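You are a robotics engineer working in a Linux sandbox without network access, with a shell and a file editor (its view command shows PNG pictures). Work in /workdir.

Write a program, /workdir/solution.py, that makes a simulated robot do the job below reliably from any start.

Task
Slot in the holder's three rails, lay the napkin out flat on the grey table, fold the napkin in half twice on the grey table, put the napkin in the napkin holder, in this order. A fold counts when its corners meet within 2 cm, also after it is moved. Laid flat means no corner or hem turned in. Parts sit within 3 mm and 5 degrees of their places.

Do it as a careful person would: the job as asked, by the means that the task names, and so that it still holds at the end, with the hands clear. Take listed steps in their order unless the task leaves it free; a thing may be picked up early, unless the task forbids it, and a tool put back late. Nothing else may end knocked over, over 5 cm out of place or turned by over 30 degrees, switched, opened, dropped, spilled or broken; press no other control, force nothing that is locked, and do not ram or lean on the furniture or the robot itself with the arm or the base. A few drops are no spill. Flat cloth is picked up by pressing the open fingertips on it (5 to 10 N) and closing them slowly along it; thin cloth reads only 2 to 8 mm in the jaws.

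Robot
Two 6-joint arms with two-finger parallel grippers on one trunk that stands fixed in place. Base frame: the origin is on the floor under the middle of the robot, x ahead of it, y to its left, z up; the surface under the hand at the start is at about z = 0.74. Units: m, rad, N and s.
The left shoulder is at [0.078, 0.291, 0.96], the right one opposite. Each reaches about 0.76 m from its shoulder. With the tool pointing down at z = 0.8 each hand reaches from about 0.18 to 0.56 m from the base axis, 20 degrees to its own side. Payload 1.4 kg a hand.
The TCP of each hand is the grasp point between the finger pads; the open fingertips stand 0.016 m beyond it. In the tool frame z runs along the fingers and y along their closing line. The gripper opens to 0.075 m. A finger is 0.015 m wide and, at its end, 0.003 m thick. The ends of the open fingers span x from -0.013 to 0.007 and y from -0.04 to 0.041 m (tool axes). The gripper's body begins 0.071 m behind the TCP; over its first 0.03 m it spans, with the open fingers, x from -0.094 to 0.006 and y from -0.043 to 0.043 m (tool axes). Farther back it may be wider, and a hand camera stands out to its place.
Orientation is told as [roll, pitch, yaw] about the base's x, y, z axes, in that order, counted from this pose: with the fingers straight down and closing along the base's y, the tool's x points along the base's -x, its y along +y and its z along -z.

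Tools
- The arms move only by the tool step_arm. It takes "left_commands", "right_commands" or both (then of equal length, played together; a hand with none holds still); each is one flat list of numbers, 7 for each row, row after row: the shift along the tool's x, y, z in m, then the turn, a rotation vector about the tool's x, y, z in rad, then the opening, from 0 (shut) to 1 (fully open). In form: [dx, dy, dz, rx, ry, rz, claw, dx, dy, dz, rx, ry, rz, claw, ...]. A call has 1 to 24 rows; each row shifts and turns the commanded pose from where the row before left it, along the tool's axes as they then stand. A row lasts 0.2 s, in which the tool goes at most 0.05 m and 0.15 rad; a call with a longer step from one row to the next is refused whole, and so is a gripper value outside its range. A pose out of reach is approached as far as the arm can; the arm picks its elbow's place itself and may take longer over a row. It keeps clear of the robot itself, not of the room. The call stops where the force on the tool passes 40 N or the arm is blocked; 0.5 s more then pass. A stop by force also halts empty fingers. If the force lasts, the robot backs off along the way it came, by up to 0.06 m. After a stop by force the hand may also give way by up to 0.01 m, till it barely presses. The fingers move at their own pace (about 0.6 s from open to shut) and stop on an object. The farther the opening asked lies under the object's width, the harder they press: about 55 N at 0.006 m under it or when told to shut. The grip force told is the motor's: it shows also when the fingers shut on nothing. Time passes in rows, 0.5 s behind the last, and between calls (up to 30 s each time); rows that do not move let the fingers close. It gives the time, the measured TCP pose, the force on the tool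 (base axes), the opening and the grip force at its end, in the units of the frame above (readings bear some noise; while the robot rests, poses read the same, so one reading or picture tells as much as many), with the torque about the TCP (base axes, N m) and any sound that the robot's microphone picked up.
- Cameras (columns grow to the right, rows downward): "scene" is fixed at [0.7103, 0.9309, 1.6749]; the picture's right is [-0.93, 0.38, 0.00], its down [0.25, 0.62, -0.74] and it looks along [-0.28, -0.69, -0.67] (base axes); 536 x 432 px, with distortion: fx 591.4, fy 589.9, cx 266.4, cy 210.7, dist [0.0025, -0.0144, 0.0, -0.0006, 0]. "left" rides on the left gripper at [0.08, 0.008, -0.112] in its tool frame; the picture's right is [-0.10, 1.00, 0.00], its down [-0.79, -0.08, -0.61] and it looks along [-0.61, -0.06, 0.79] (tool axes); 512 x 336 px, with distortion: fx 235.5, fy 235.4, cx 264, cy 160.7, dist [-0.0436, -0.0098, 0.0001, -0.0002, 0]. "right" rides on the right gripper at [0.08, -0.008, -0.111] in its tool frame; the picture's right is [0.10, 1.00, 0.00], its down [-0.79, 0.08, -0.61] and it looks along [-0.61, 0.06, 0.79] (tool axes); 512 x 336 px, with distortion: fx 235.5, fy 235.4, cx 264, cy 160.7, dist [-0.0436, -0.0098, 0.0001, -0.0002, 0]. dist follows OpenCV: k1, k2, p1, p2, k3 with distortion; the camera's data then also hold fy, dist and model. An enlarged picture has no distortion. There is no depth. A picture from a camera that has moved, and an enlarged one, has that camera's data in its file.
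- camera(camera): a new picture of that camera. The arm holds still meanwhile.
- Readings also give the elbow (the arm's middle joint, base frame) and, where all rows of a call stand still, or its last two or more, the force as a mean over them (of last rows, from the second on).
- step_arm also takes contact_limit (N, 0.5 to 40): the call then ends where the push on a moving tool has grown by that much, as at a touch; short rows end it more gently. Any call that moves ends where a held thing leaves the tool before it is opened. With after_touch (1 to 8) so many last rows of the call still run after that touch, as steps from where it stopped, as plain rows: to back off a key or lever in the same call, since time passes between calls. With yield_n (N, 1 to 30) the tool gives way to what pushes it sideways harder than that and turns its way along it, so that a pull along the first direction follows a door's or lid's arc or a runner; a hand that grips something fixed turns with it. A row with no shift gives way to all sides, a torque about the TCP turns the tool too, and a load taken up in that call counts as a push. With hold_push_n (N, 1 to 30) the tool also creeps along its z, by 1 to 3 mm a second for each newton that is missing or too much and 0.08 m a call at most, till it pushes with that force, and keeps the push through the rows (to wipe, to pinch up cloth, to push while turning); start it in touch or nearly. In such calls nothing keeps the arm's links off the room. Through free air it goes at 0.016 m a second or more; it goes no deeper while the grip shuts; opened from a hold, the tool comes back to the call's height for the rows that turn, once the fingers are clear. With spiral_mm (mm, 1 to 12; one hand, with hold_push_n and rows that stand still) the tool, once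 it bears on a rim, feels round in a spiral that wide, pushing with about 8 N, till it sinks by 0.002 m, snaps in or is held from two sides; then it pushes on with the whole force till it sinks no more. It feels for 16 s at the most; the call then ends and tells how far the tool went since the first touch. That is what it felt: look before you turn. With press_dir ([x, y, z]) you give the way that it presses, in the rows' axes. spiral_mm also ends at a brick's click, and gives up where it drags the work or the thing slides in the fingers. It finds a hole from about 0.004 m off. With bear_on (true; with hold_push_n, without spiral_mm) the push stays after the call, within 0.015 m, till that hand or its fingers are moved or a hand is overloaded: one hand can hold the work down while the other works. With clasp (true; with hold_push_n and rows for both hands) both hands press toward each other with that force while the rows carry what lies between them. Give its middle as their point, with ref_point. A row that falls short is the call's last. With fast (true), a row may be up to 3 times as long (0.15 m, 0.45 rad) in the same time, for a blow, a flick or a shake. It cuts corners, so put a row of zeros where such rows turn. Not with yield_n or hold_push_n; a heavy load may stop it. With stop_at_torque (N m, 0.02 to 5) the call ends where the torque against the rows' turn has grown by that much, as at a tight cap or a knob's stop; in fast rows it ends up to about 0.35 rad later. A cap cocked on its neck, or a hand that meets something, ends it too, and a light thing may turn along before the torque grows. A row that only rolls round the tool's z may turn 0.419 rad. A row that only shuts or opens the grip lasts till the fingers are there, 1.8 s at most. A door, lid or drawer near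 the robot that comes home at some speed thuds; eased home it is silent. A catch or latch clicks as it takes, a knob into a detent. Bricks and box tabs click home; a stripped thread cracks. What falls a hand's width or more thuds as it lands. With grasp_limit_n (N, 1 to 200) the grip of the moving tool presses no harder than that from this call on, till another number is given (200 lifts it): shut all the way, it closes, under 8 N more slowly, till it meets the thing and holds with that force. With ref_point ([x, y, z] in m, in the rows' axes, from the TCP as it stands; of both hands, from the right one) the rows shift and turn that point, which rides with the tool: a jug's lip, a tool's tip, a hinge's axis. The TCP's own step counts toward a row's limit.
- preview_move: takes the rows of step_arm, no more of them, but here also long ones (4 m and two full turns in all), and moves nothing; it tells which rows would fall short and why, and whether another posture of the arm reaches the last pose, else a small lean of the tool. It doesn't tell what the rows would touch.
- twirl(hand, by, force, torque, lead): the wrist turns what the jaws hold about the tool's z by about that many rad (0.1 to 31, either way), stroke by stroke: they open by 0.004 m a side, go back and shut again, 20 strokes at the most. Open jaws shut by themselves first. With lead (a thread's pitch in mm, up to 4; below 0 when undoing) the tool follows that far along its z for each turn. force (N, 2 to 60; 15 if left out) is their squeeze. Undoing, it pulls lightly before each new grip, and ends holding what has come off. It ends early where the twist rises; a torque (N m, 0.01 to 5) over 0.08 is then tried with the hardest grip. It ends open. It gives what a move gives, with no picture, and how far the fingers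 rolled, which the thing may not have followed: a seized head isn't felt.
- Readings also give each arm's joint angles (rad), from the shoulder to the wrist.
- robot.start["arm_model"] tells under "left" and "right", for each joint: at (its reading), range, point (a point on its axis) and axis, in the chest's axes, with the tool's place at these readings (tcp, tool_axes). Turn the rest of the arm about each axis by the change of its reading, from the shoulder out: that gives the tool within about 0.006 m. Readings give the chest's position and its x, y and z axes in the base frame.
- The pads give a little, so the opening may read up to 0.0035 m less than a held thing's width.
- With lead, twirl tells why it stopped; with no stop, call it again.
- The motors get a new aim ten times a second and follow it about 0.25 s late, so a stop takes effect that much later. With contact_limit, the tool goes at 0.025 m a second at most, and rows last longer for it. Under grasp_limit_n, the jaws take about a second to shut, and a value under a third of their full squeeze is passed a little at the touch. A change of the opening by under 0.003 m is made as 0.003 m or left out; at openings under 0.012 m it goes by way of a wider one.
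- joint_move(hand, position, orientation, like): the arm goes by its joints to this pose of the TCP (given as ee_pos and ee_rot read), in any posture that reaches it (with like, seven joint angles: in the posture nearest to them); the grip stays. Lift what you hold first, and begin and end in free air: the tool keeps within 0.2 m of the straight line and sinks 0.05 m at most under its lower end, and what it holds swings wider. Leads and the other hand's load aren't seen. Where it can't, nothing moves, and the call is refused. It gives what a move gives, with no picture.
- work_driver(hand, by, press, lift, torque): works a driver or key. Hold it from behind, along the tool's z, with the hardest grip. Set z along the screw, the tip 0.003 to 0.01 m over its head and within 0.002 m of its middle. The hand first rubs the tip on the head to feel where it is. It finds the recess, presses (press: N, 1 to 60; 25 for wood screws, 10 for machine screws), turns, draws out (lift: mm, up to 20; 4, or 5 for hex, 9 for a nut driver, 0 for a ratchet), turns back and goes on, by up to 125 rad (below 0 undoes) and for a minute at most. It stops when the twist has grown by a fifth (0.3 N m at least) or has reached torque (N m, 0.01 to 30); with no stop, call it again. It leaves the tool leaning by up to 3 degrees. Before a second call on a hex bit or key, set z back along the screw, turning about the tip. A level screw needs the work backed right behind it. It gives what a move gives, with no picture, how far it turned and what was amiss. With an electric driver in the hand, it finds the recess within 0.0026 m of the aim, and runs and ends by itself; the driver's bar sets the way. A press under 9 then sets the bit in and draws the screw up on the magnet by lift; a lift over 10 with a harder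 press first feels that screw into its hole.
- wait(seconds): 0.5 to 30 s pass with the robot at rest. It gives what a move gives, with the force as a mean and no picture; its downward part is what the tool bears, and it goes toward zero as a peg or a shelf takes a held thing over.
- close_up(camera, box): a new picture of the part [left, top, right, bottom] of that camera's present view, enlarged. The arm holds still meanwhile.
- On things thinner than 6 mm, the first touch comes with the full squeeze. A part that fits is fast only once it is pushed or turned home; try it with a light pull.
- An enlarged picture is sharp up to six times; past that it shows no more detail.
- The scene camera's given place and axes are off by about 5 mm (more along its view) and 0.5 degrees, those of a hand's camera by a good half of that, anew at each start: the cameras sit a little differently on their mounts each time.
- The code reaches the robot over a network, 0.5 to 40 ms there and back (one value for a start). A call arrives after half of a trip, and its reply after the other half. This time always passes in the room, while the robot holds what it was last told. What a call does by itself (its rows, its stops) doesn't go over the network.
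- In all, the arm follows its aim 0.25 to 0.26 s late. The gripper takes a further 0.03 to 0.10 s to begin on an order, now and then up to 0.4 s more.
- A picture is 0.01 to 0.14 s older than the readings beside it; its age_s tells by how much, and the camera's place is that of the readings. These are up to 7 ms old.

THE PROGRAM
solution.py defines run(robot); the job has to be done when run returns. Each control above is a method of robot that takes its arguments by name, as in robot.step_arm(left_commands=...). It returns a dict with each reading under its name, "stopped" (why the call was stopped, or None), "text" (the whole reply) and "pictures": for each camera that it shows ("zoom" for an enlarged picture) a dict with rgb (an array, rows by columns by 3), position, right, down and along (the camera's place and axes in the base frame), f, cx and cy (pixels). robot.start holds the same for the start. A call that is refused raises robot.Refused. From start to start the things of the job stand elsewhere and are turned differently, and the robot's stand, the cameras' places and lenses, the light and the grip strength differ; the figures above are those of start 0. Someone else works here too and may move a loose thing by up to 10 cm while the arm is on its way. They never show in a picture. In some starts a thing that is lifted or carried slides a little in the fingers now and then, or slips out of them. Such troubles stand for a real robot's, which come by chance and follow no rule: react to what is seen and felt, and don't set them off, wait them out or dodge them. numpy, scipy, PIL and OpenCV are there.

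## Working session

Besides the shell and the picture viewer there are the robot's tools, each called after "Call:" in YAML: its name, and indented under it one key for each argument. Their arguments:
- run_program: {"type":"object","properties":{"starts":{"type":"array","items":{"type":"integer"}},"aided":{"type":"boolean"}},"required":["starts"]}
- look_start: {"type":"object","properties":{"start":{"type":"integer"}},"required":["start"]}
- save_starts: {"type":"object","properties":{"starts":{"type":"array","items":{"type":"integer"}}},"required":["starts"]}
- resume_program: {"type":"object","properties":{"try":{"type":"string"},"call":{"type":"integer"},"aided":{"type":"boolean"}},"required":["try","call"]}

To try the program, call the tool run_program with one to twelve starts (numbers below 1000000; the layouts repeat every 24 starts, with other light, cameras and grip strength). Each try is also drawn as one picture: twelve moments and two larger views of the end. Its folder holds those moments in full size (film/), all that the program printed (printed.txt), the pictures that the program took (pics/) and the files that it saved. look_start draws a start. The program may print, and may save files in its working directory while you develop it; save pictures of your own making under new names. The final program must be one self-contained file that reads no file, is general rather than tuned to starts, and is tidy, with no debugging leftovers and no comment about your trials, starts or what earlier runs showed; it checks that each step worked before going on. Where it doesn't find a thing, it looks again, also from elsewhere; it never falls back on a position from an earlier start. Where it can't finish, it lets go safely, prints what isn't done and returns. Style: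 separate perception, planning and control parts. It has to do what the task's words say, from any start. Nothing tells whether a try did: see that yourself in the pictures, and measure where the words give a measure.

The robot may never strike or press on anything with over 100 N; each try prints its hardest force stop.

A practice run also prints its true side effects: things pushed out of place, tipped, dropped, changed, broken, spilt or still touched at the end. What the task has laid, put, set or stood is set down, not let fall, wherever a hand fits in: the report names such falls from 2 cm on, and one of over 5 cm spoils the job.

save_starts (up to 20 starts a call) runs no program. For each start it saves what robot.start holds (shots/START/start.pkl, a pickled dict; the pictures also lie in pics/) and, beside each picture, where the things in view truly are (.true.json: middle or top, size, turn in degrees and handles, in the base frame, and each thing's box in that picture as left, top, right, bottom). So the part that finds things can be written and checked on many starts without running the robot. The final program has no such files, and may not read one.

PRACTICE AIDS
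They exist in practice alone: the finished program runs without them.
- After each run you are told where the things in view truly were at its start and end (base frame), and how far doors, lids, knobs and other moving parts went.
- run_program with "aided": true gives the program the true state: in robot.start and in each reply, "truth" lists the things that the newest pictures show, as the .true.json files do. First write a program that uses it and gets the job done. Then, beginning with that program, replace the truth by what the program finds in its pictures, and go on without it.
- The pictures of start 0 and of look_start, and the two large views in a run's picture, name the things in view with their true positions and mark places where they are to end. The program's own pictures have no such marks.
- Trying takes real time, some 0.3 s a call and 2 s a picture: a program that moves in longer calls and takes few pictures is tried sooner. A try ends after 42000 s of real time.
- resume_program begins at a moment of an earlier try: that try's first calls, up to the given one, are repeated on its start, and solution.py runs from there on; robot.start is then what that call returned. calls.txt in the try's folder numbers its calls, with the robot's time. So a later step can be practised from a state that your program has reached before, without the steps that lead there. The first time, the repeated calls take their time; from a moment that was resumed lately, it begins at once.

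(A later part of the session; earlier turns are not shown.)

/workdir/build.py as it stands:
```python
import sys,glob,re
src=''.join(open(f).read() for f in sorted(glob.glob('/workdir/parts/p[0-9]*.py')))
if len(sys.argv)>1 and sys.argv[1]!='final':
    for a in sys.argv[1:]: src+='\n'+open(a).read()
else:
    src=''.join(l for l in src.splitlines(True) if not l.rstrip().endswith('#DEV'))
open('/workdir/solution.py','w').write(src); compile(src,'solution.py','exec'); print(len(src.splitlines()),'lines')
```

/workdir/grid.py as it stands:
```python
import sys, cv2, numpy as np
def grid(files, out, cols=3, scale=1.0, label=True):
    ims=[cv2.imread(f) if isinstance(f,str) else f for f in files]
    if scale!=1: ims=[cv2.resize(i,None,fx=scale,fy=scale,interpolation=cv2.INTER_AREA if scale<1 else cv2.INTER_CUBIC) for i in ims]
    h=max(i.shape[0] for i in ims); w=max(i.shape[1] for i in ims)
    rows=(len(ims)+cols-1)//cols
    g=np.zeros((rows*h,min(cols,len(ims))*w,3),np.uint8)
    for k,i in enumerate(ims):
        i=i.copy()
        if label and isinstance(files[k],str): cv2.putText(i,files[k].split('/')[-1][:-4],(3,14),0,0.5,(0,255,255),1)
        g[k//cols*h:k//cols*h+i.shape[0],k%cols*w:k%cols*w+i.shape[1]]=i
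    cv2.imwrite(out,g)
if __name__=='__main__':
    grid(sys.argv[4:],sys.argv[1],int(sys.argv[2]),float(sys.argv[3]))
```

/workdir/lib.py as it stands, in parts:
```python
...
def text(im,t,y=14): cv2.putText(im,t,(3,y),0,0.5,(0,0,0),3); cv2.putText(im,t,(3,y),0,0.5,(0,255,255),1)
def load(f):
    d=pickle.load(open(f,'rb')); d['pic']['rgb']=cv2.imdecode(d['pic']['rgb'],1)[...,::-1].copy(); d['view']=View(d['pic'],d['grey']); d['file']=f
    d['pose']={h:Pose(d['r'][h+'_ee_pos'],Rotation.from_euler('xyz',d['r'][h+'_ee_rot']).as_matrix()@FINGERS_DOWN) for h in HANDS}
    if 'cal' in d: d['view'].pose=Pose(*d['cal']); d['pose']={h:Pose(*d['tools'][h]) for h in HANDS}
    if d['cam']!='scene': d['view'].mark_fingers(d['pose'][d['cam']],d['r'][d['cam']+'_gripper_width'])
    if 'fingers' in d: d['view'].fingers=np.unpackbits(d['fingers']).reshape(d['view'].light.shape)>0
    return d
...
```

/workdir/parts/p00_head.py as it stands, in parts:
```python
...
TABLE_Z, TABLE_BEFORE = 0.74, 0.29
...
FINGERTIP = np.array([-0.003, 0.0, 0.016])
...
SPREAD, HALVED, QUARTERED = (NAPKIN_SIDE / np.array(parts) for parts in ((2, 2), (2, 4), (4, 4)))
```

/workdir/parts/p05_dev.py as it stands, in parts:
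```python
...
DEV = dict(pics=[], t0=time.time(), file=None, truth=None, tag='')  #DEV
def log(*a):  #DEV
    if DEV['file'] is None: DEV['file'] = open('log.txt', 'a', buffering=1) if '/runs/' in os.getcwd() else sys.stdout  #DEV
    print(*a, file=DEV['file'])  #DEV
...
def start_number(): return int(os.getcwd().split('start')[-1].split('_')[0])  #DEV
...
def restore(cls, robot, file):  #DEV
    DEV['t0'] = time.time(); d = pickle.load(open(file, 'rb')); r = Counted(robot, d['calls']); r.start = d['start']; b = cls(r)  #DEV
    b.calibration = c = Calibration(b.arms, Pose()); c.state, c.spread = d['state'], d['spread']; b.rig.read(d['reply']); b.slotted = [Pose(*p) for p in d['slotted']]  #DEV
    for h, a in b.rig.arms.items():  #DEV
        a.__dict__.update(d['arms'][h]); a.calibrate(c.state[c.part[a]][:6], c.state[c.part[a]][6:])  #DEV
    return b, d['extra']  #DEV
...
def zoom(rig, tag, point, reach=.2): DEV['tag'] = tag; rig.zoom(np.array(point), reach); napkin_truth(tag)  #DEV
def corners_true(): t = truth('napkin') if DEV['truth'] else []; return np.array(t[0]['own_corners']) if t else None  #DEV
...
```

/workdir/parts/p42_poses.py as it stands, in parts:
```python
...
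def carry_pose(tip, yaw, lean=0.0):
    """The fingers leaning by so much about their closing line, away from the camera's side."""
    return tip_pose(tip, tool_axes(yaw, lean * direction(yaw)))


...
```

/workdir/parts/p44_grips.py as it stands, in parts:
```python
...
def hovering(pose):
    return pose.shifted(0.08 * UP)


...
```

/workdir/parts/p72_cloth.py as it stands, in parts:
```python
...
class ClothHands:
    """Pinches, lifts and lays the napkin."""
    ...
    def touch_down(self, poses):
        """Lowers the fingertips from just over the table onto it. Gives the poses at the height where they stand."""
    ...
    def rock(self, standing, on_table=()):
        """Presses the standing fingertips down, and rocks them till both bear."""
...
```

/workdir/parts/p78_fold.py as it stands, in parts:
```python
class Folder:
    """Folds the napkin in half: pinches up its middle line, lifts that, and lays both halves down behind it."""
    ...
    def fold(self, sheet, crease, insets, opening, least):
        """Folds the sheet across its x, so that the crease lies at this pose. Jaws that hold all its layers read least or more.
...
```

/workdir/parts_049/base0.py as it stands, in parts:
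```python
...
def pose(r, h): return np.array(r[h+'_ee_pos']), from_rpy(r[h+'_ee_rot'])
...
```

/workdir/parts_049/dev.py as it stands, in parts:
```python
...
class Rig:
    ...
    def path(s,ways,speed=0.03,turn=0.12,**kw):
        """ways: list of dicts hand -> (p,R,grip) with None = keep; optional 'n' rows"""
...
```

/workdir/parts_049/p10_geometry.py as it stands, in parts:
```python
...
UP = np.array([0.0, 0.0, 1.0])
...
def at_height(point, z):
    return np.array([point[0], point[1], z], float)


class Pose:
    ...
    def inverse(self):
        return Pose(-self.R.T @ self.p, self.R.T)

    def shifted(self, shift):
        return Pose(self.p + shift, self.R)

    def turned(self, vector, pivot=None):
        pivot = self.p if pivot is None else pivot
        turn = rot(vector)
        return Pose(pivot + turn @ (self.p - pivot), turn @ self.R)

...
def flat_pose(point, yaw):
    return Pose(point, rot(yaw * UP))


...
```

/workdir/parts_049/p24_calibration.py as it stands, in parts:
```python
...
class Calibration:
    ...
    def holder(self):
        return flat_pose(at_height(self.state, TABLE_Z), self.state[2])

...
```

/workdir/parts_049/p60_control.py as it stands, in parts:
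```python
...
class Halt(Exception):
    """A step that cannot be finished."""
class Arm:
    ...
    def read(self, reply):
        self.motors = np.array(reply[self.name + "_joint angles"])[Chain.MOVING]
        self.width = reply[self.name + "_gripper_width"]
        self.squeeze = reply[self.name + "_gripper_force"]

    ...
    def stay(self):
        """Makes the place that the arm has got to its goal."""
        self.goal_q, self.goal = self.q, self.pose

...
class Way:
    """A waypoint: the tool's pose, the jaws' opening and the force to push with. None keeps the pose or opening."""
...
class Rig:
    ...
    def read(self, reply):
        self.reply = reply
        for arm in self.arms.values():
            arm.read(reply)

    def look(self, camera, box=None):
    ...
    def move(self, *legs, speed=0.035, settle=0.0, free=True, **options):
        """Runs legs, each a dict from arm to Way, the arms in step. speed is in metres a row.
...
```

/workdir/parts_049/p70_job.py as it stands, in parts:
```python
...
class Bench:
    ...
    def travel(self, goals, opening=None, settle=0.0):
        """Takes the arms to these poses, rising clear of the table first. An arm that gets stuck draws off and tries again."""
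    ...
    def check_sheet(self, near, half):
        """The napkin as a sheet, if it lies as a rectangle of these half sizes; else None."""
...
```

View /workdir/view/a.png

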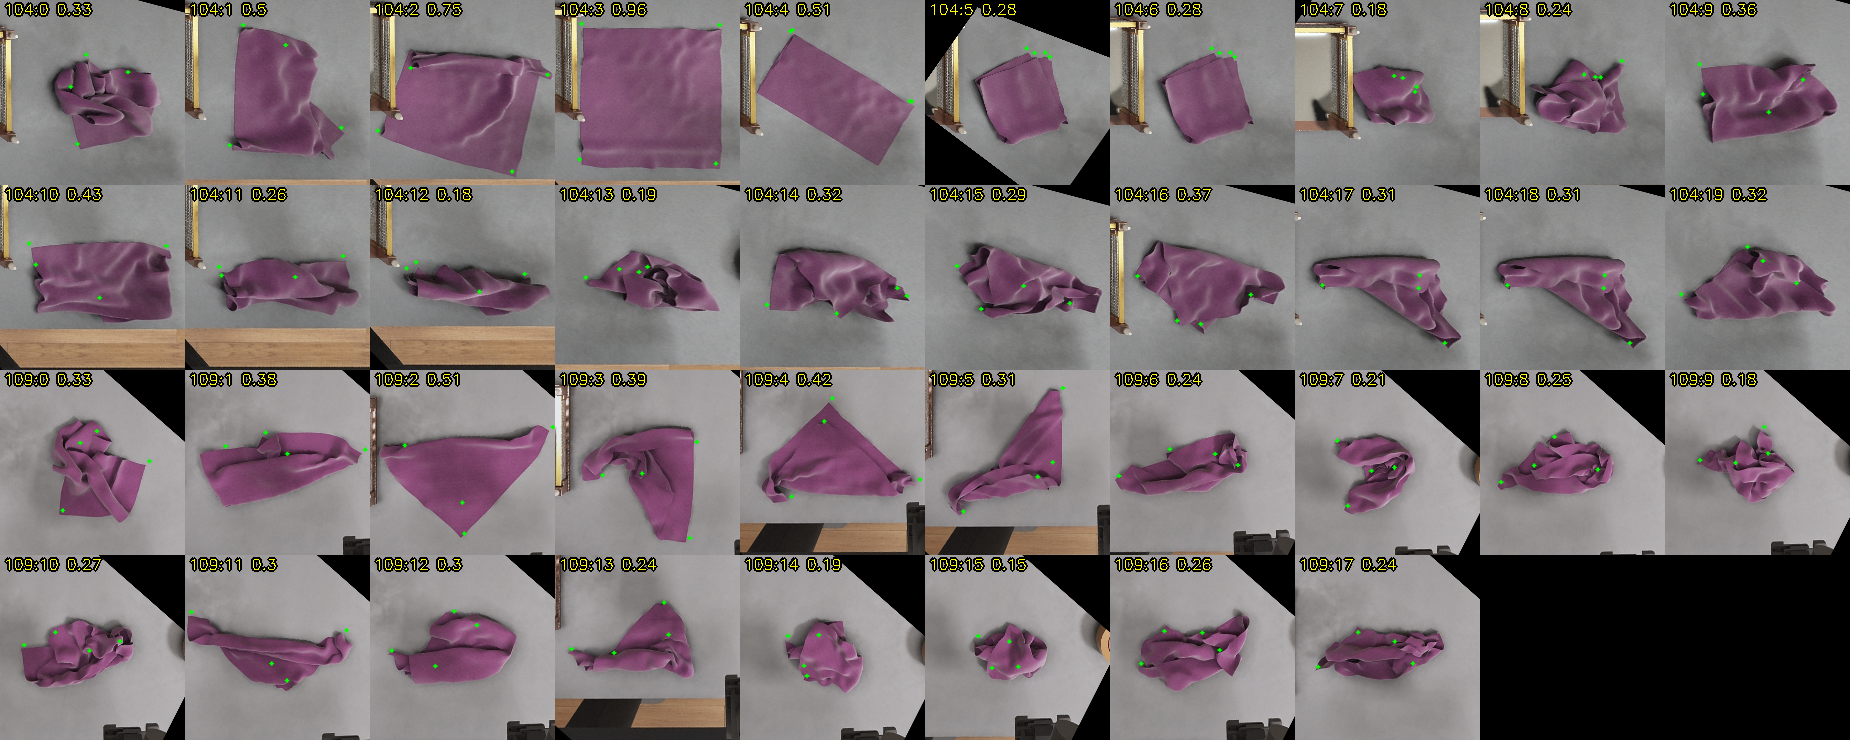

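```bash
cd /workdir; for s in 101 104 105; do echo == $s; awk '/CHECKPOINT fold1/{f=1} f' runs/050_start$s/log.txt | grep -v '^    t=\|  pic \|ROUTE' | awk '/GRIPS/{exit} 1' | cut -c1-190 | head -32; done; ls runs/050_start10[145]/ck_f*
```

```text
== 101
CHECKPOINT fold1_275 call 275
FOLD1 xy gaps [  5.   5. 326. 330. 331. 335.]
  over left 608 [ 8.5 -4.7  0. ] 0.021 [338. 167.]
  corner left -1 136 [-4.2 -7.2  0. ]
  corner left 1 134 [9.1 0.8 0. ]
  over right 449 [3.4 3.7 0. ] 0.022 [335. 166.]
  corner right -1 114 [1.5 6.7 0. ]
  corner right 1 104 [10.1 -0.   0. ]
FOLD {'left': [0.38, -0.113, 0.74, -0.56, 0.6], 'right': [0.482, -0.173, 0.74, -0.56, 0.3]}
  slips {'left': np.float64(-1.6), 'right': np.float64(-3.1)}
  slips {'left': np.float64(0.1), 'right': np.float64(-0.8)}
  pressed left [ 0.5 -1.6 -0.8] tilt -0.4
  pressed right [-4.  -1.3 -1. ] tilt -0.3
  widths {'left': 0.0024, 'right': 0.0032} 0.074
NAPKIN z-pinched open 0.41 top 0.785 [[564, -59, 752], [428, -298, 741], [428, -300, 742], [561, -71, 749]] sides [ 13. 275.   2. 265.]
NAPKIN z-lifted open 0.08 top 0.928 [[618, -126, 741], [595, -145, 741], [584, -151, 741], [619, -131, 746]] sides [ 7. 30. 13. 41.]
  widths [0.0024, 0.0032]
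NAPKIN z-laid open 0.25 top 0.783 [[537, -171, 752], [525, -184, 741], [517, -191, 741], [523, -179, 746]] sides [17. 21. 11. 14.]
  widths [0.0024, 0.0032]
NAPKIN check4 open 0.27 top 0.762 [[514, -198, 753], [502, -208, 741], [494, -214, 741], [500, -204, 747]] sides [16. 20. 10. 13.]
SHEET [ 413. -153.] 0.19 [169. 165.] corners [ 9. 11.  5.  3.] rim [5. 4. 4. 4. 3.] unseen 0
CHECKPOINT fold2_318 call 318
FOLD2 xy gaps [ 4. 10. 12. 15. 16. 26.]
  holder left score 0.30 agree 118 3
  cal chi 2.4 err [ -3.6  -6.7  -4.   18.9 -10.2  -0.1]
  over left 330 [ 5.  11.1  0. ] 0.037 [167. 162.]
  slips {'left': np.float64(1.8)}
  pressed left [ 1.2  2.3 -2.6] tilt 0.8
  widths {'left': 0.0028} 0.064
NAPKIN z-taken open 0.23 top 0.787 [[526, -195, 752], [514, -205, 741], [507, -211, 741], [512, -200, 748]] sides [15. 19.  9. 14.]
NAPKIN z-lifted open 0.11 top 0.954 [[722, 143, 799], [696, 160, 793], [694, 184, 786], [724, 145, 819]] sides [20. 32. 25. 59.]
  widths [0.0024]
== 104
CHECKPOINT fold1_277 call 277
FOLD1 xy gaps [  3.   5. 328. 329. 330. 332.]
  over left 518 [  8.8 -13.    0. ] 0.012 [339. 169.]
  corner left 1 122 [ 13.9 -12.9   0. ]
  over right 508 [  5.8 -11.    0. ] 0.016 [333. 164.]
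  corner right -1 114 [ 3.3 -6.2  0. ]
  corner right 1 128 [ 11.2 -11.9   0. ]
FOLD {'left': [0.378, -0.144, 0.74, -0.54, 0.6], 'right': [0.479, -0.213, 0.74, -0.54, 0.3]}
  slips {'left': np.float64(-9.2), 'right': np.float64(1.3)}
  slips {'left': np.float64(1.5), 'right': np.float64(0.2)}
  pressed left [-6.7 -1.6 -0.7] tilt -0.4
  pressed right [ 1.3 -0.7 -2.3] tilt -0.5
  widths {'left': 0.0084, 'right': 0.0025} 0.074
NAPKIN z-pinched open 0.43 top 0.776 [[552, -83, 741], [445, -341, 741], [447, -341, 741], [555, -99, 741]] sides [ 16. 279.   2. 265.]
NAPKIN z-lifted open 0.07 top 0.917 [[607, -142, 741], [601, -183, 752], [596, -196, 761], [623, -151, 758]] sides [25. 43. 17. 53.]
  widths [0.0084, 0.0025]
NAPKIN z-laid open 0.27 top 0.77 [[529, -162, 741], [520, -206, 741], [510, -215, 741], [519, -181, 741]] sides [21. 45. 13. 35.]
  widths [0.0084, 0.0025]
NAPKIN check4 open 0.28 top 0.764 [[531, -159, 741], [521, -204, 741], [511, -214, 741], [520, -178, 741]] sides [22. 46. 14. 37.]
SHEET [ 416. -136.] 0.32 [180. 170.] corners [ 3. 14.  9. 13.] rim [12.  7.  7.  7.  6.] unseen 0
CHECKPOINT fold2_321 call 321
FOLD2 xy gaps [14. 22. 26. 37. 46. 59.]
NAPKIN check1 open 0.28 top 0.764 [[531, -159, 741], [521, -204, 741], [511, -214, 741], [520, -178, 741]] sides [22. 46. 14. 37.]
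SHEET [ 447. -180.] 0.24 [256. 266.] corners [ 81. 117.  80.  27.] rim [105. 101.  95.  88.  87.] unseen 0
CHECKPOINT round_326 call 326
AREA 0.29
== 105
CHECKPOINT fold1_460 call 460
FOLD1 xy gaps [  4.   7. 330. 330. 333. 334.]
  over left 473 [  8. -15.   0.] 0.02 [340. 168.]
  corner left -1 136 [ -9.7 -16.7   0. ]
  corner left 1 130 [ 10.8 -14.2   0. ]
  over right 531 [  3.  -12.4   0. ] 0.02 [335. 165.]
  corner right -1 114 [ 0.8 -9.5  0. ]
  corner right 1 110 [  6.1 -15.1   0. ]
FOLD {'left': [0.374, -0.118, 0.74, -0.56, 0.6], 'right': [0.479, -0.18, 0.74, -0.56, 0.3]}
  slips {'left': np.float64(-5.3), 'right': np.float64(-3.3)}
  slips {'left': np.float64(4.0), 'right': np.float64(-0.7)}
  pressed left [-1.3  1.6 -1.4] tilt -0.1
  pressed right [-7.4 -0.4 -1.4] tilt -0.6
  widths {'left': 0.0, 'right': 0.0027} 0.074
NAPKIN z-unpinched open 0.48 top 0.764 [[572, -78, 741], [417, -315, 741], [388, -325, 747], [571, -81, 741]] sides [  3. 283.  31. 305.]
  slips {'left': np.float64(-5.2), 'right': np.float64(-5.7)}
  slips {'left': np.float64(-1.2), 'right': np.float64(1.5)}
  pressed left [ 0.1 -2.1 -1. ] tilt -0.7
  pressed right [-4.3 -1.9 -0.9] tilt -0.5
  widths {'left': 0.003, 'right': 0.0027} 0.074
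NAPKIN z-pinched open 0.4 top 0.786 [[550, -93, 741], [421, -303, 741], [389, -317, 747], [543, -109, 741]] sides [ 17. 246.  35. 259.]
NAPKIN z-lifted open 0.11 top 0.913 [[622, -157, 768], [569, -142, 742], [521, -118, 747], [618, -165, 786]] sides [ 20.  61.  54. 115.]
  widths [0.003, 0.0027]
NAPKIN z-laid open 0.25 top 0.781 [[503, -203, 741], [486, -170, 741], [505, -141, 741], [483, -210, 741]] sides [21. 37. 35. 72.]
  widths [0.003, 0.0027]
NAPKIN check4 open 0.28 top 0.767 [[496, -208, 741], [486, -175, 741], [505, -141, 741], [477, -216, 741]] sides [21. 34. 39. 80.]
SHEET [ 406. -127.] 0.18 [180. 166.] corners [ 2. 24.  8. 29.] rim [21. 20. 18. 17. 13.] unseen 0
CHECKPOINT fold2_525 call 525
FOLD2 xy gaps [21. 34. 39. 42. 68. 80.]
NAPKIN check1 open 0.28 top 0.767 [[496, -208, 741], [486, -175, 741], [505, -141, 741], [477, -216, 741]] sides [21. 34. 39. 80.]
SHEET [ 388. -107.] 0.11 [218. 274.] corners [ 31.  36.  71. 116.] rim [107. 101.  97.  97.  93.] unseen 0
CHECKPOINT round_533 call 533
runs/050_start101/ck_flat_237.pkl
runs/050_start101/ck_fold1_275.pkl
runs/050_start101/ck_fold2_318.pkl
runs/050_start104/ck_flat_236.pkl
runs/050_start104/ck_fold1_277.pkl
runs/050_start104/ck_fold2_321.pkl
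runs/050_start105/ck_flat_415.pkl
runs/050_start105/ck_fold1_460.pkl
runs/050_start105/ck_fold2_525.pkl
```

```bash
cd /workdir
cat > exp.py <<'E'
def run(robot):
    import glob
    DEV['limit']=900; DEV['truth']=robot.start.get('truth'); k=start_number()
    b,_=restore(Bench,robot,glob.glob(f'/workdir/runs/050_start{k}/ck_fold1_*.pkl')[0]); rig=b.rig
    DEV['judge']=lambda *a: True
    half=flat_pose([0.425, min(b.holder.p[1] - 0.335, -0.14), TABLE_Z], -0.55)
    sheet=b.check_sheet(half.p,HALVED); c0=corners_true(); F=flat_pose(at_height(c0.mean(0),TABLE_Z),sheet.frame.yaw)
    def show(tag):
        DEV['tag']='s-'+tag; rig.zoom(sheet.frame.p,.15); log('STAGE',tag,((F.inverse()@corners_true())*1000).round().astype(int).tolist(),[a.width for a in b.arms],[((F.inverse()@a.tip)*1000).round().astype(int).tolist() for a in b.arms])
        for a in b.arms: rig.look(a.name)
    show('before')
    def pinch(self,poses,opening,on_table=(),within=np.inf,sweep=0):
        rig.move({arm: Way(pose.shifted(0.015 * UP), opening) for arm, pose in poses.items()}, speed=0.025, settle=0.002)
        self.rock(self.touch_down(poses)); show('pressed')
        for o in (.06,.045,.03,.016):
            rig.move({a:Way(opening=o,push=-(8+o*10)*UP) for a in poses},speed=.009,free=False); show(f'{o*1000:.0f}')
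        rig.move({a:Way(opening=0,push=-7*UP) for a in poses},{a:Way(push=-6.6*UP) for a in poses},speed=.009,free=False); show('0')
        rig.move({a:Way(push=-1*UP) for a in poses},speed=.009,free=False); show('eased')
        rig.move({arm: Way(arm.goal.shifted(0.012 * UP)) for arm in poses}, speed=0.012); show('up')
        raise Halt('end')
    ClothHands.pinch=pinch
    try:
        crease = flat_pose([0.34, min(b.holder.p[1] - 0.31, -0.16), TABLE_Z], 0.25)
        Folder(b).fold(sheet, crease, (0.018, 0.022), 0.074, 0.0021)
    except KeyboardInterrupt: log('watchdog')
    except Halt as e: log('HALT',e)
    except Exception:
        import traceback; log('ERROR',traceback.format_exc())
E
python build.py exp.py
```

```text
2417 lines
```

Call:
resume_program:
  try: "050_start104"
  call: 277
  aided: true

```text
start 104: the program ran to its end; ended at 446 s after 54 calls; force stops 0; side effects: napkin is still touched; picture: runs/051_start104/film.png
truly, at the start (base frame, m): rhinestone rail middle [0.228, 0.154, 0.752], turned -89.0 degrees; rhinestone rail middle [0.267, 0.079, 0.752], turned -87.0 degrees; rhinestone rail middle [0.306, 0.007, 0.752], turned -88.0 degrees; napkin middle [0.447, -0.193, 0.756], its own corners [[0.462, -0.139, 0.741], [0.539, -0.176, 0.741], [0.497, -0.276, 0.741], [0.325, -0.155, 0.741]], 33% lying open; grey table top [0.545, -0.12, 0.74], turned -90.0 degrees; napkin holder top [0.49, 0.155, 0.748], turned -90.0 degrees; napkin holder middle [0.49, 0.155, 0.766], turned -90.0 degrees; little drawer middle [0.449, 0.365, 0.755], turned -90.0 degrees; little drawer middle [0.294, 0.405, 0.755], turned -90.0 degrees
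truly, at the end (base frame, m): rhinestone rail middle [0.489, 0.042, 0.76], turned 0.0 degrees; rhinestone rail middle [0.487, 0.271, 0.76], turned 0.0 degrees; rhinestone rail middle [0.604, 0.157, 0.76], turned -90.0 degrees; napkin middle [0.425, -0.181, 0.747], its own corners [[0.545, -0.076, 0.741], [0.432, -0.339, 0.741], [0.433, -0.34, 0.742], [0.552, -0.104, 0.741]], 42% lying open; grey table top [0.545, -0.12, 0.74], turned -90.0 degrees; napkin holder top [0.489, 0.156, 0.748], turned -90.0 degrees; napkin holder middle [0.489, 0.156, 0.766], turned -90.0 degrees; red tape gun middle [0.399, -0.626, 0.769], turned 10.0 degrees
truly, parts that move: brown carton left bottom flap turns from 90 (shut) to 0 (open) degrees: 0 at the start, 0 to 0 on the way, 0 at the end
```

```bash
cd /workdir; ls -d runs/051*; grep 'STAGE\|ERROR\|Error\|FOLD\|NAPKIN' runs/051*/log.txt
```

```text
runs/051_start104
NAPKIN check2 open 0.51 top 0.747 [[576, -81, 741], [409, -365, 742], [409, -368, 743], [579, -85, 741]] sides [  5. 329.   3. 330.]
STAGE before [[166, 3, 1], [-164, 0, 2], [-166, -2, 3], [164, -1, 1]] [0.0739, 0.0739] [[444, 507, 196], [-274, 73, 199]]
FOLD {'left': [0.378, -0.145, 0.74, -0.54, 0.6], 'right': [0.479, -0.213, 0.74, -0.54, 0.3]}
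STAGE pressed [[164, 9, 1], [-163, -2, 2], [-165, -5, 3], [164, 5, 1]] [0.0739, 0.0739] [[-4, 139, 6], [0, 18, -3]]
STAGE 60 [[156, 12, 1], [-157, -6, 2], [-159, -7, 3], [155, 7, 1]] [0.0605, 0.0577] [[-5, 141, 6], [-1, 18, -3]]
STAGE 45 [[149, 12, 1], [-149, -7, 2], [-151, -8, 3], [147, 7, 1]] [0.0434, 0.0431] [[-5, 142, 6], [-1, 19, -3]]
STAGE 30 [[144, 17, 1], [-139, -8, 2], [-141, -9, 3], [143, 12, 1]] [0.0274, 0.0294] [[-5, 142, 6], [-1, 18, -3]]
STAGE 16 [[146, 25, 1], [-134, -7, 1], [-136, -8, 2], [138, 15, 1]] [0.0143, 0.0154] [[-4, 141, 6], [0, 19, -3]]
STAGE 0 [[150, 33, 1], [-129, -6, 1], [-130, -8, 2], [133, 15, 1]] [0.0022, 0.0025] [[-4, 141, 6], [0, 19, -3]]
STAGE eased [[151, 33, 1], [-129, -6, 1], [-130, -8, 2], [133, 14, 1]] [0.0022, 0.0025] [[-5, 140, 8], [1, 20, -1]]
STAGE up [[155, 32, 1], [-129, -6, 1], [-130, -8, 3], [133, 11, 1]] [0.0022, 0.0025] [[-6, 137, 20], [1, 20, 5]]
```

```bash
cd /workdir; cat > sv.py <<'E'
# python sv.py run cam tagprefix cols scale [crop l,t,r,b] [slice]
from lib import *
import re
ims=[]; os.system('rm -f view/a.png')
for run in sum([sorted(glob.glob('runs/'+g)) for g in sys.argv[1].split(',')],[]):
  for cam in sys.argv[2].split(','):
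    L=[m for m in re.findall(r'  pic (\d+) (\w+) (\S+)',open(run+'/log.txt').read()) if m[1]==cam and any(m[2].startswith(t) for t in sys.argv[3].split(','))]
    for n,c,t in eval('L[%s]'%(sys.argv[7] if len(sys.argv)>7 else ':')):
        d=pickle.load(open(f'{run}/rec/{int(n):03d}.pkl','rb')); im=cv2.imdecode(d['pic']['rgb'],1); sc=float(sys.argv[5])
        if c=='scene': im=cv2.resize(im,(512,412))[38:374]
        if len(sys.argv)>6 and sys.argv[6]!='-': l,t0,r,bm=eval(sys.argv[6]); im=im[t0:bm,l:r]
        im=cv2.resize(im,None,fx=sc,fy=sc,interpolation=cv2.INTER_AREA if sc<1 else cv2.INTER_CUBIC); text(im,f"{run.split('start')[-1]}:{n} {t}"); ims.append(im)
grid(ims,'view/a.png',int(sys.argv[4])); print(len(ims))
E
python sv.py '051*' scene,left,right s-pressed,s-45,s-30,s-16,s-0 5 0.75
```

```text
15
```

View /workdir/view/a.png

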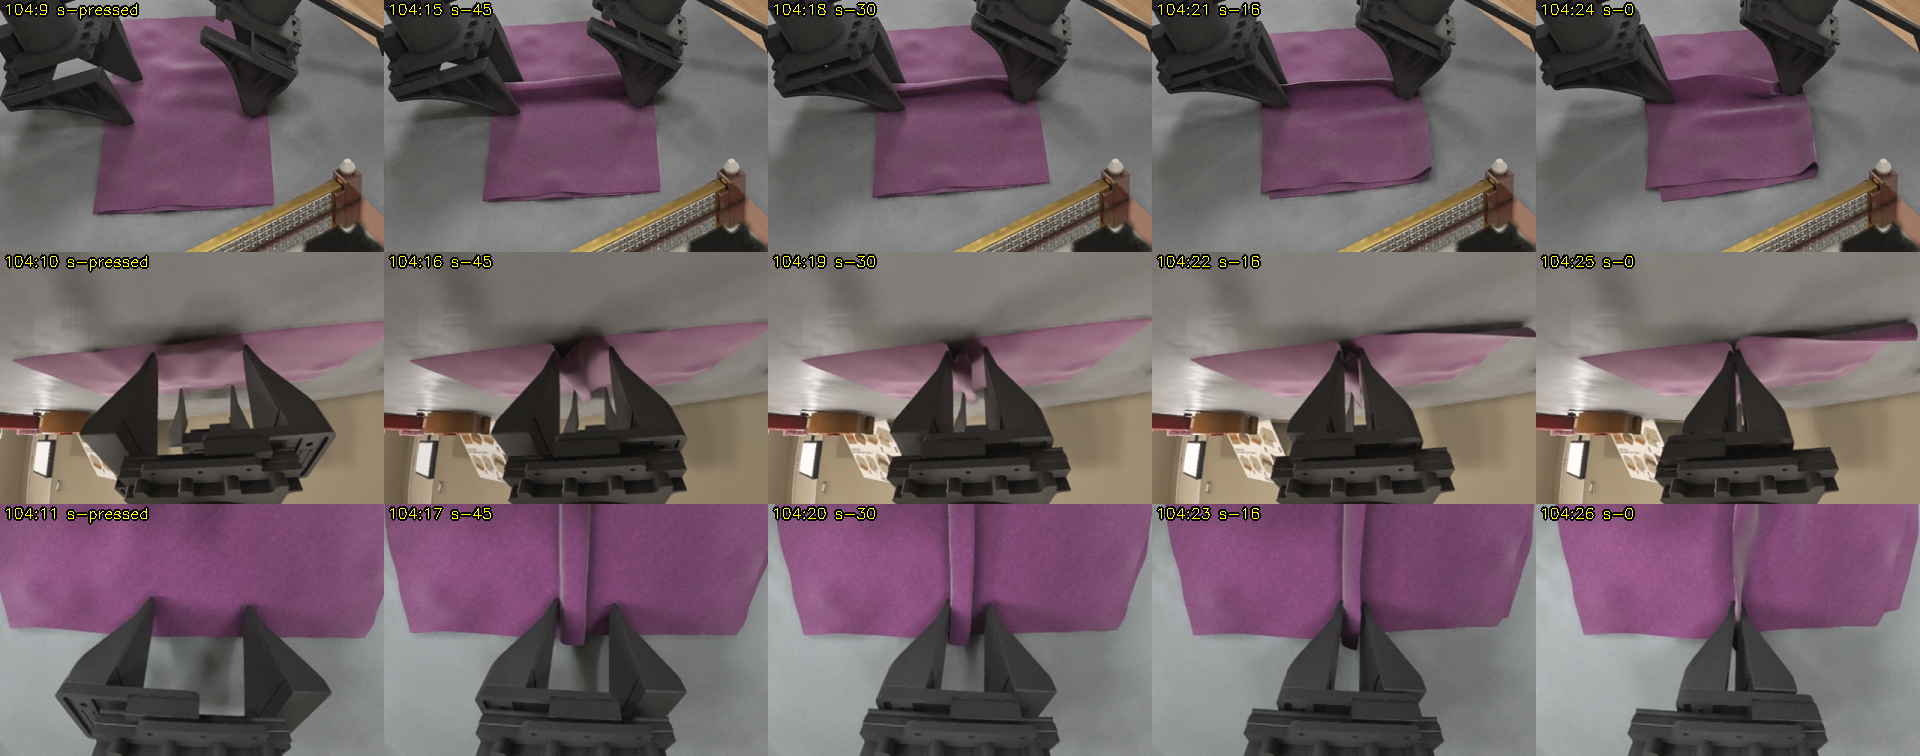

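```bash
cd /workdir
cat > exp.py <<'E'
def run(robot):
    import glob
    DEV['limit']=900; DEV['truth']=robot.start.get('truth'); k=start_number(); V=int(os.path.basename(os.getcwd())[:3])-52
    b,_=restore(Bench,robot,glob.glob(f'/workdir/runs/050_start{k}/ck_fold1_*.pkl')[0]); rig=b.rig; H=ClothHands(b); L,R=b.arms
    mid=np.array([.43,-.18,.74]); rig.zoom(mid,.15); c0=corners_true(); F=flat_pose(at_height(c0.mean(0),TABLE_Z),1.03); X=F.R[:,0]
    def show(tag,look=False):
        DEV['tag']='s-'+tag; rig.zoom(mid,.15); log('STAGE',tag,((F.inverse()@corners_true())*1000).round().astype(int)[:,:2].tolist(),[a.width for a in b.arms],[round(np.degrees(a.pose.R[2,1]),1).item() for a in b.arms])
        if look: [rig.look(a.name) for a in b.arms]
    poses={L:carry_pose([.378,-.145,.74],-.54,.6),R:carry_pose([.479,-.213,.74],-.54,-.3)}
    b.travel({a:hovering(p) for a,p in poses.items()},.074)
    rig.move({arm: Way(pose.shifted(0.015 * UP), .074) for arm, pose in poses.items()}, speed=0.025, settle=0.002)
    def pinch(arms,steps):
        H.rock(H.touch_down({a:poses[a] for a in arms})); g={a:a.goal for a in arms}
        for n,(o,shift,tilt,press) in enumerate(steps):
            rig.move({a:Way(g[a].turned(tilt*np.cross(UP,X),g[a]@FINGERTIP).shifted(shift*X+(.003*UP if press==0 else 0)),o,-press*UP) for a in arms},speed=.009,free=False)
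            if n==0 or o!=steps[n-1][0]: show(f'{o*1000:.0f}')
        rig.move(*[{a:Way(opening=0,push=-p*UP) for a in arms} for p in (1.4,1,.6)],speed=.009,free=False); show('eased',True)
    plain=[(.04,0,0,8),(0,0,0,7)]
    alt=[(.05,0,0,8),(.05,0,.02,7.5),(.025,-.0125,.03,8),(.025,-.0125,-.04,7.5),(0,0,-.04,8)]
    air=[(.036,0,0,8),(.036,0,0,0),(0,0,0.001,0)]
    try:
        if V==0: pinch([L,R],alt)
        if V==1: pinch([R],plain); pinch([L],plain)
        if V==2: pinch([L,R],air)
        for a in b.arms: a.stay()
        rig.move({arm: Way(arm.goal.shifted(0.04 * UP)) for arm in poses}, speed=0.012); show('up',True)
    except KeyboardInterrupt: log('watchdog')
    except Exception:
        import traceback; log('ERROR',traceback.format_exc())
E
python build.py exp.py
```

```text
2418 lines
```

Call:
resume_program:
  try: "050_start104"
  call: 277
  aided: true

```text
start 104: the program ran to its end; ended at 422 s after 24 calls; force stops 0; side effects: napkin is still touched; picture: runs/052_start104/film.png
truly, at the start (base frame, m): rhinestone rail middle [0.228, 0.154, 0.752], turned -89.0 degrees; rhinestone rail middle [0.267, 0.079, 0.752], turned -87.0 degrees; rhinestone rail middle [0.306, 0.007, 0.752], turned -88.0 degrees; napkin middle [0.447, -0.193, 0.756], its own corners [[0.462, -0.139, 0.741], [0.539, -0.176, 0.741], [0.497, -0.276, 0.741], [0.325, -0.155, 0.741]], 33% lying open; grey table top [0.545, -0.12, 0.74], turned -90.0 degrees; napkin holder top [0.49, 0.155, 0.748], turned -90.0 degrees; napkin holder middle [0.49, 0.155, 0.766], turned -90.0 degrees; little drawer middle [0.449, 0.365, 0.755], turned -90.0 degrees; little drawer middle [0.294, 0.405, 0.755], turned -90.0 degrees
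truly, at the end (base frame, m): rhinestone rail middle [0.489, 0.042, 0.76], turned 0.0 degrees; rhinestone rail middle [0.487, 0.271, 0.76], turned 0.0 degrees; rhinestone rail middle [0.604, 0.157, 0.76], turned -90.0 degrees; napkin middle [0.42, -0.183, 0.756], its own corners [[0.536, -0.092, 0.741], [0.433, -0.33, 0.741], [0.434, -0.331, 0.742], [0.542, -0.114, 0.741]], 39% lying open; grey table top [0.545, -0.12, 0.74], turned -90.0 degrees; napkin holder top [0.489, 0.156, 0.748], turned -90.0 degrees; napkin holder middle [0.489, 0.156, 0.766], turned -90.0 degrees; red tape gun middle [0.399, -0.626, 0.769], turned 10.0 degrees
```

Call:
resume_program:
  try: "050_start104"
  call: 277
  aided: true

```text
start 104: the program ran to its end; ended at 433 s after 30 calls; force stops 0; side effects: napkin is still touched; picture: runs/053_start104/film.png
truly, at the start (base frame, m): rhinestone rail middle [0.228, 0.154, 0.752], turned -89.0 degrees; rhinestone rail middle [0.267, 0.079, 0.752], turned -87.0 degrees; rhinestone rail middle [0.306, 0.007, 0.752], turned -88.0 degrees; napkin middle [0.447, -0.193, 0.756], its own corners [[0.462, -0.139, 0.741], [0.539, -0.176, 0.741], [0.497, -0.276, 0.741], [0.325, -0.155, 0.741]], 33% lying open; grey table top [0.545, -0.12, 0.74], turned -90.0 degrees; napkin holder top [0.49, 0.155, 0.748], turned -90.0 degrees; napkin holder middle [0.49, 0.155, 0.766], turned -90.0 degrees; little drawer middle [0.449, 0.365, 0.755], turned -90.0 degrees; little drawer middle [0.294, 0.405, 0.755], turned -90.0 degrees
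truly, at the end (base frame, m): rhinestone rail middle [0.489, 0.042, 0.76], turned 0.0 degrees; rhinestone rail middle [0.487, 0.271, 0.76], turned 0.0 degrees; rhinestone rail middle [0.604, 0.157, 0.76], turned -90.0 degrees; napkin middle [0.427, -0.179, 0.757], its own corners [[0.546, -0.084, 0.741], [0.431, -0.328, 0.741], [0.431, -0.329, 0.742], [0.552, -0.115, 0.741]], 39% lying open; grey table top [0.545, -0.12, 0.74], turned -90.0 degrees; napkin holder top [0.489, 0.156, 0.748], turned -90.0 degrees; napkin holder middle [0.489, 0.156, 0.766], turned -90.0 degrees; red tape gun middle [0.399, -0.626, 0.769], turned 10.0 degrees
```

Call:
resume_program:
  try: "050_start104"
  call: 277
  aided: true

```text
start 104: the program ran to its end; ended at 429 s after 21 calls; force stops 0; side effects: napkin is still touched; picture: runs/054_start104/film.png
truly, at the start (base frame, m): rhinestone rail middle [0.228, 0.154, 0.752], turned -89.0 degrees; rhinestone rail middle [0.267, 0.079, 0.752], turned -87.0 degrees; rhinestone rail middle [0.306, 0.007, 0.752], turned -88.0 degrees; napkin middle [0.447, -0.193, 0.756], its own corners [[0.462, -0.139, 0.741], [0.539, -0.176, 0.741], [0.497, -0.276, 0.741], [0.325, -0.155, 0.741]], 33% lying open; grey table top [0.545, -0.12, 0.74], turned -90.0 degrees; napkin holder top [0.49, 0.155, 0.748], turned -90.0 degrees; napkin holder middle [0.49, 0.155, 0.766], turned -90.0 degrees; little drawer middle [0.449, 0.365, 0.755], turned -90.0 degrees; little drawer middle [0.294, 0.405, 0.755], turned -90.0 degrees
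truly, at the end (base frame, m): rhinestone rail middle [0.489, 0.042, 0.76], turned 0.0 degrees; rhinestone rail middle [0.487, 0.271, 0.76], turned 0.0 degrees; rhinestone rail middle [0.604, 0.157, 0.76], turned -90.0 degrees; napkin middle [0.426, -0.179, 0.757], its own corners [[0.544, -0.091, 0.741], [0.432, -0.325, 0.741], [0.433, -0.326, 0.742], [0.549, -0.113, 0.741]], 38% lying open; grey table top [0.545, -0.12, 0.74], turned -90.0 degrees; napkin holder top [0.489, 0.156, 0.748], turned -90.0 degrees; napkin holder middle [0.489, 0.156, 0.766], turned -90.0 degrees; red tape gun middle [0.399, -0.626, 0.769], turned 10.0 degrees
```

```bash
cd /workdir; for d in runs/05[234]*; do echo $d; grep -h 'STAGE\|ERROR\|Error' $d/log.txt; done
```

```text
runs/052_start104
STAGE 50 [[153, 5], [-153, 0], [-155, -1], [151, 0]] [0.0504, 0.0476] [-0.5, -0.6]
STAGE 25 [[140, 9], [-144, 0], [-144, -1], [137, 3]] [0.0252, 0.0238] [-0.9, -0.8]
STAGE 0 [[144, 24], [-137, -4], [-137, -5], [129, 9]] [0.0028, 0.0025] [-0.0, 1.0]
STAGE eased [[147, 24], [-135, -4], [-134, -6], [131, 10]] [0.0028, 0.0025] [0.2, 0.9]
STAGE up [[136, 31], [-123, -2], [-122, -4], [121, 16]] [0.0028, 0.0025] [-0.3, 0.9]
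runs/053_start104
STAGE 40 [[150, -9], [-145, -15], [-147, -17], [148, -14]] [0.0739, 0.0381] [-1.1, -0.5]
STAGE 0 [[147, -10], [-124, -24], [-126, -26], [121, -26]] [0.0739, 0.0028] [-1.1, -0.5]
STAGE eased [[147, -10], [-124, -24], [-126, -26], [121, -26]] [0.0739, 0.0028] [-1.1, -0.4]
STAGE 40 [[154, 5], [-130, -13], [-131, -13], [128, -14]] [0.0386, 0.0028] [-0.6, -0.4]
STAGE 0 [[156, 20], [-132, 0], [-133, 0], [131, -1]] [0.0025, 0.0028] [-0.5, -0.4]
STAGE eased [[156, 20], [-132, 0], [-133, 0], [131, -1]] [0.0025, 0.0028] [-0.6, -0.4]
STAGE up [[148, 27], [-121, 0], [-121, 0], [124, 6]] [0.0025, 0.0028] [-0.8, -0.3]
runs/054_start104
STAGE 36 [[155, 10], [-147, 0], [-149, -2], [152, 5]] [0.035, 0.0361] [-0.5, -0.4]
STAGE 0 [[152, 20], [-132, 0], [-133, -1], [137, 5]] [0.0031, 0.0028] [-0.6, -0.3]
STAGE eased [[152, 20], [-132, 0], [-133, -1], [137, 5]] [0.0031, 0.0028] [-0.4, -0.3]
STAGE up [[141, 24], [-118, 0], [-118, 0], [126, 9]] [0.0031, 0.0028] [-0.6, -0.4]
```

```bash
cd /workdir; python - <<'E'
s=open('exp.py').read()
s=s.replace("        if V==2: pinch([L,R],air)\n","""        if V==3: pinch([L,R],[(.05,0,0,8),(.05,0,.02,7.5),(.025,-.0125,.04,8),(0,-.02,.06,8)])
        if V==4: pinch([L,R],[(.074,0,0,22),(.04,0,0,23),(0.016,0,0,22),(0,0,0,20)])
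""")
open('exp.py','w').write(s)
E
python build.py exp.py
```

```text
2419 lines
```

Call:
resume_program:
  try: "050_start104"
  call: 277
  aided: true

```text
start 104: the program ran to its end; ended at 420 s after 23 calls; force stops 0; side effects: napkin is still touched; picture: runs/055_start104/film.png
truly, at the start (base frame, m): rhinestone rail middle [0.228, 0.154, 0.752], turned -89.0 degrees; rhinestone rail middle [0.267, 0.079, 0.752], turned -87.0 degrees; rhinestone rail middle [0.306, 0.007, 0.752], turned -88.0 degrees; napkin middle [0.447, -0.193, 0.756], its own corners [[0.462, -0.139, 0.741], [0.539, -0.176, 0.741], [0.497, -0.276, 0.741], [0.325, -0.155, 0.741]], 33% lying open; grey table top [0.545, -0.12, 0.74], turned -90.0 degrees; napkin holder top [0.49, 0.155, 0.748], turned -90.0 degrees; napkin holder middle [0.49, 0.155, 0.766], turned -90.0 degrees; little drawer middle [0.449, 0.365, 0.755], turned -90.0 degrees; little drawer middle [0.294, 0.405, 0.755], turned -90.0 degrees
truly, at the end (base frame, m): rhinestone rail middle [0.489, 0.042, 0.76], turned 0.0 degrees; rhinestone rail middle [0.487, 0.271, 0.76], turned 0.0 degrees; rhinestone rail middle [0.604, 0.157, 0.76], turned -90.0 degrees; napkin middle [0.417, -0.196, 0.755], its own corners [[0.538, -0.101, 0.741], [0.431, -0.344, 0.741], [0.43, -0.346, 0.742], [0.542, -0.131, 0.741]], 40% lying open; grey table top [0.545, -0.12, 0.74], turned -90.0 degrees; napkin holder top [0.489, 0.156, 0.748], turned -90.0 degrees; napkin holder middle [0.489, 0.156, 0.766], turned -90.0 degrees; red tape gun middle [0.399, -0.626, 0.769], turned 10.0 degrees
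```

Call:
resume_program:
  try: "050_start104"
  call: 277
  aided: true

```text
start 104: the program ran to its end; ended at 421 s after 24 calls; force stops 0; side effects: napkin is still touched; picture: runs/056_start104/film.png
truly, at the start (base frame, m): rhinestone rail middle [0.228, 0.154, 0.752], turned -89.0 degrees; rhinestone rail middle [0.267, 0.079, 0.752], turned -87.0 degrees; rhinestone rail middle [0.306, 0.007, 0.752], turned -88.0 degrees; napkin middle [0.447, -0.193, 0.756], its own corners [[0.462, -0.139, 0.741], [0.539, -0.176, 0.741], [0.497, -0.276, 0.741], [0.325, -0.155, 0.741]], 33% lying open; grey table top [0.545, -0.12, 0.74], turned -90.0 degrees; napkin holder top [0.49, 0.155, 0.748], turned -90.0 degrees; napkin holder middle [0.49, 0.155, 0.766], turned -90.0 degrees; little drawer middle [0.449, 0.365, 0.755], turned -90.0 degrees; little drawer middle [0.294, 0.405, 0.755], turned -90.0 degrees
truly, at the end (base frame, m): rhinestone rail middle [0.489, 0.042, 0.76], turned 0.0 degrees; rhinestone rail middle [0.487, 0.271, 0.76], turned 0.0 degrees; rhinestone rail middle [0.604, 0.157, 0.76], turned -90.0 degrees; napkin middle [0.425, -0.177, 0.754], its own corners [[0.551, -0.092, 0.741], [0.427, -0.327, 0.741], [0.426, -0.329, 0.742], [0.553, -0.115, 0.741]], 40% lying open; grey table top [0.545, -0.12, 0.74], turned -90.0 degrees; napkin holder top [0.489, 0.156, 0.748], turned -90.0 degrees; napkin holder middle [0.489, 0.156, 0.766], turned -90.0 degrees; red tape gun middle [0.399, -0.626, 0.769], turned 10.0 degrees
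```

```bash
cd /workdir; for d in runs/05[56]*; do echo $d; grep -h 'STAGE\|ERROR\|Error' $d/log.txt; done;  python sv.py '05[23456]*' scene s-25,s-16,s-36,s-eased,s-up 5 0.75 | tail -1
```

```text
runs/055_start104
STAGE 50 [[153, 3], [-153, 0], [-154, 0], [151, -1]] [0.0493, 0.0476] [-0.4, -0.6]
STAGE 25 [[143, 9], [-145, -3], [-145, -3], [138, 4]] [0.0263, 0.0249] [-1.6, -1.0]
STAGE 0 [[144, 22], [-142, -1], [-143, -2], [122, 6]] [0.0025, 0.0025] [-2.6, -1.9]
STAGE eased [[142, 29], [-142, -8], [-144, -9], [120, 10]] [0.0025, 0.0025] [-4.3, -2.6]
STAGE up [[130, 26], [-134, -8], [-137, -8], [106, 7]] [0.0025, 0.0025] [-5.5, -2.7]
runs/056_start104
STAGE 74 [[166, 3], [-164, 0], [-166, -2], [164, -2]] [0.0739, 0.0739] [0.0, -0.9]
STAGE 40 [[147, 1], [-150, 0], [-151, 0], [144, -3]] [0.0403, 0.0381] [0.0, -1.1]
STAGE 16 [[140, 6], [-141, 4], [-143, 4], [131, 1]] [0.0157, 0.0151] [-0.3, -1.1]
STAGE 0 [[147, 16], [-136, 6], [-137, 6], [131, 4]] [0.0022, 0.0025] [0.4, -1.7]
STAGE eased [[147, 16], [-135, 5], [-137, 6], [132, 5]] [0.0022, 0.0025] [-0.3, -1.3]
STAGE up [[144, 19], [-123, 4], [-124, 4], [125, 4]] [0.0022, 0.0025] [0.1, -1.6]
15
```

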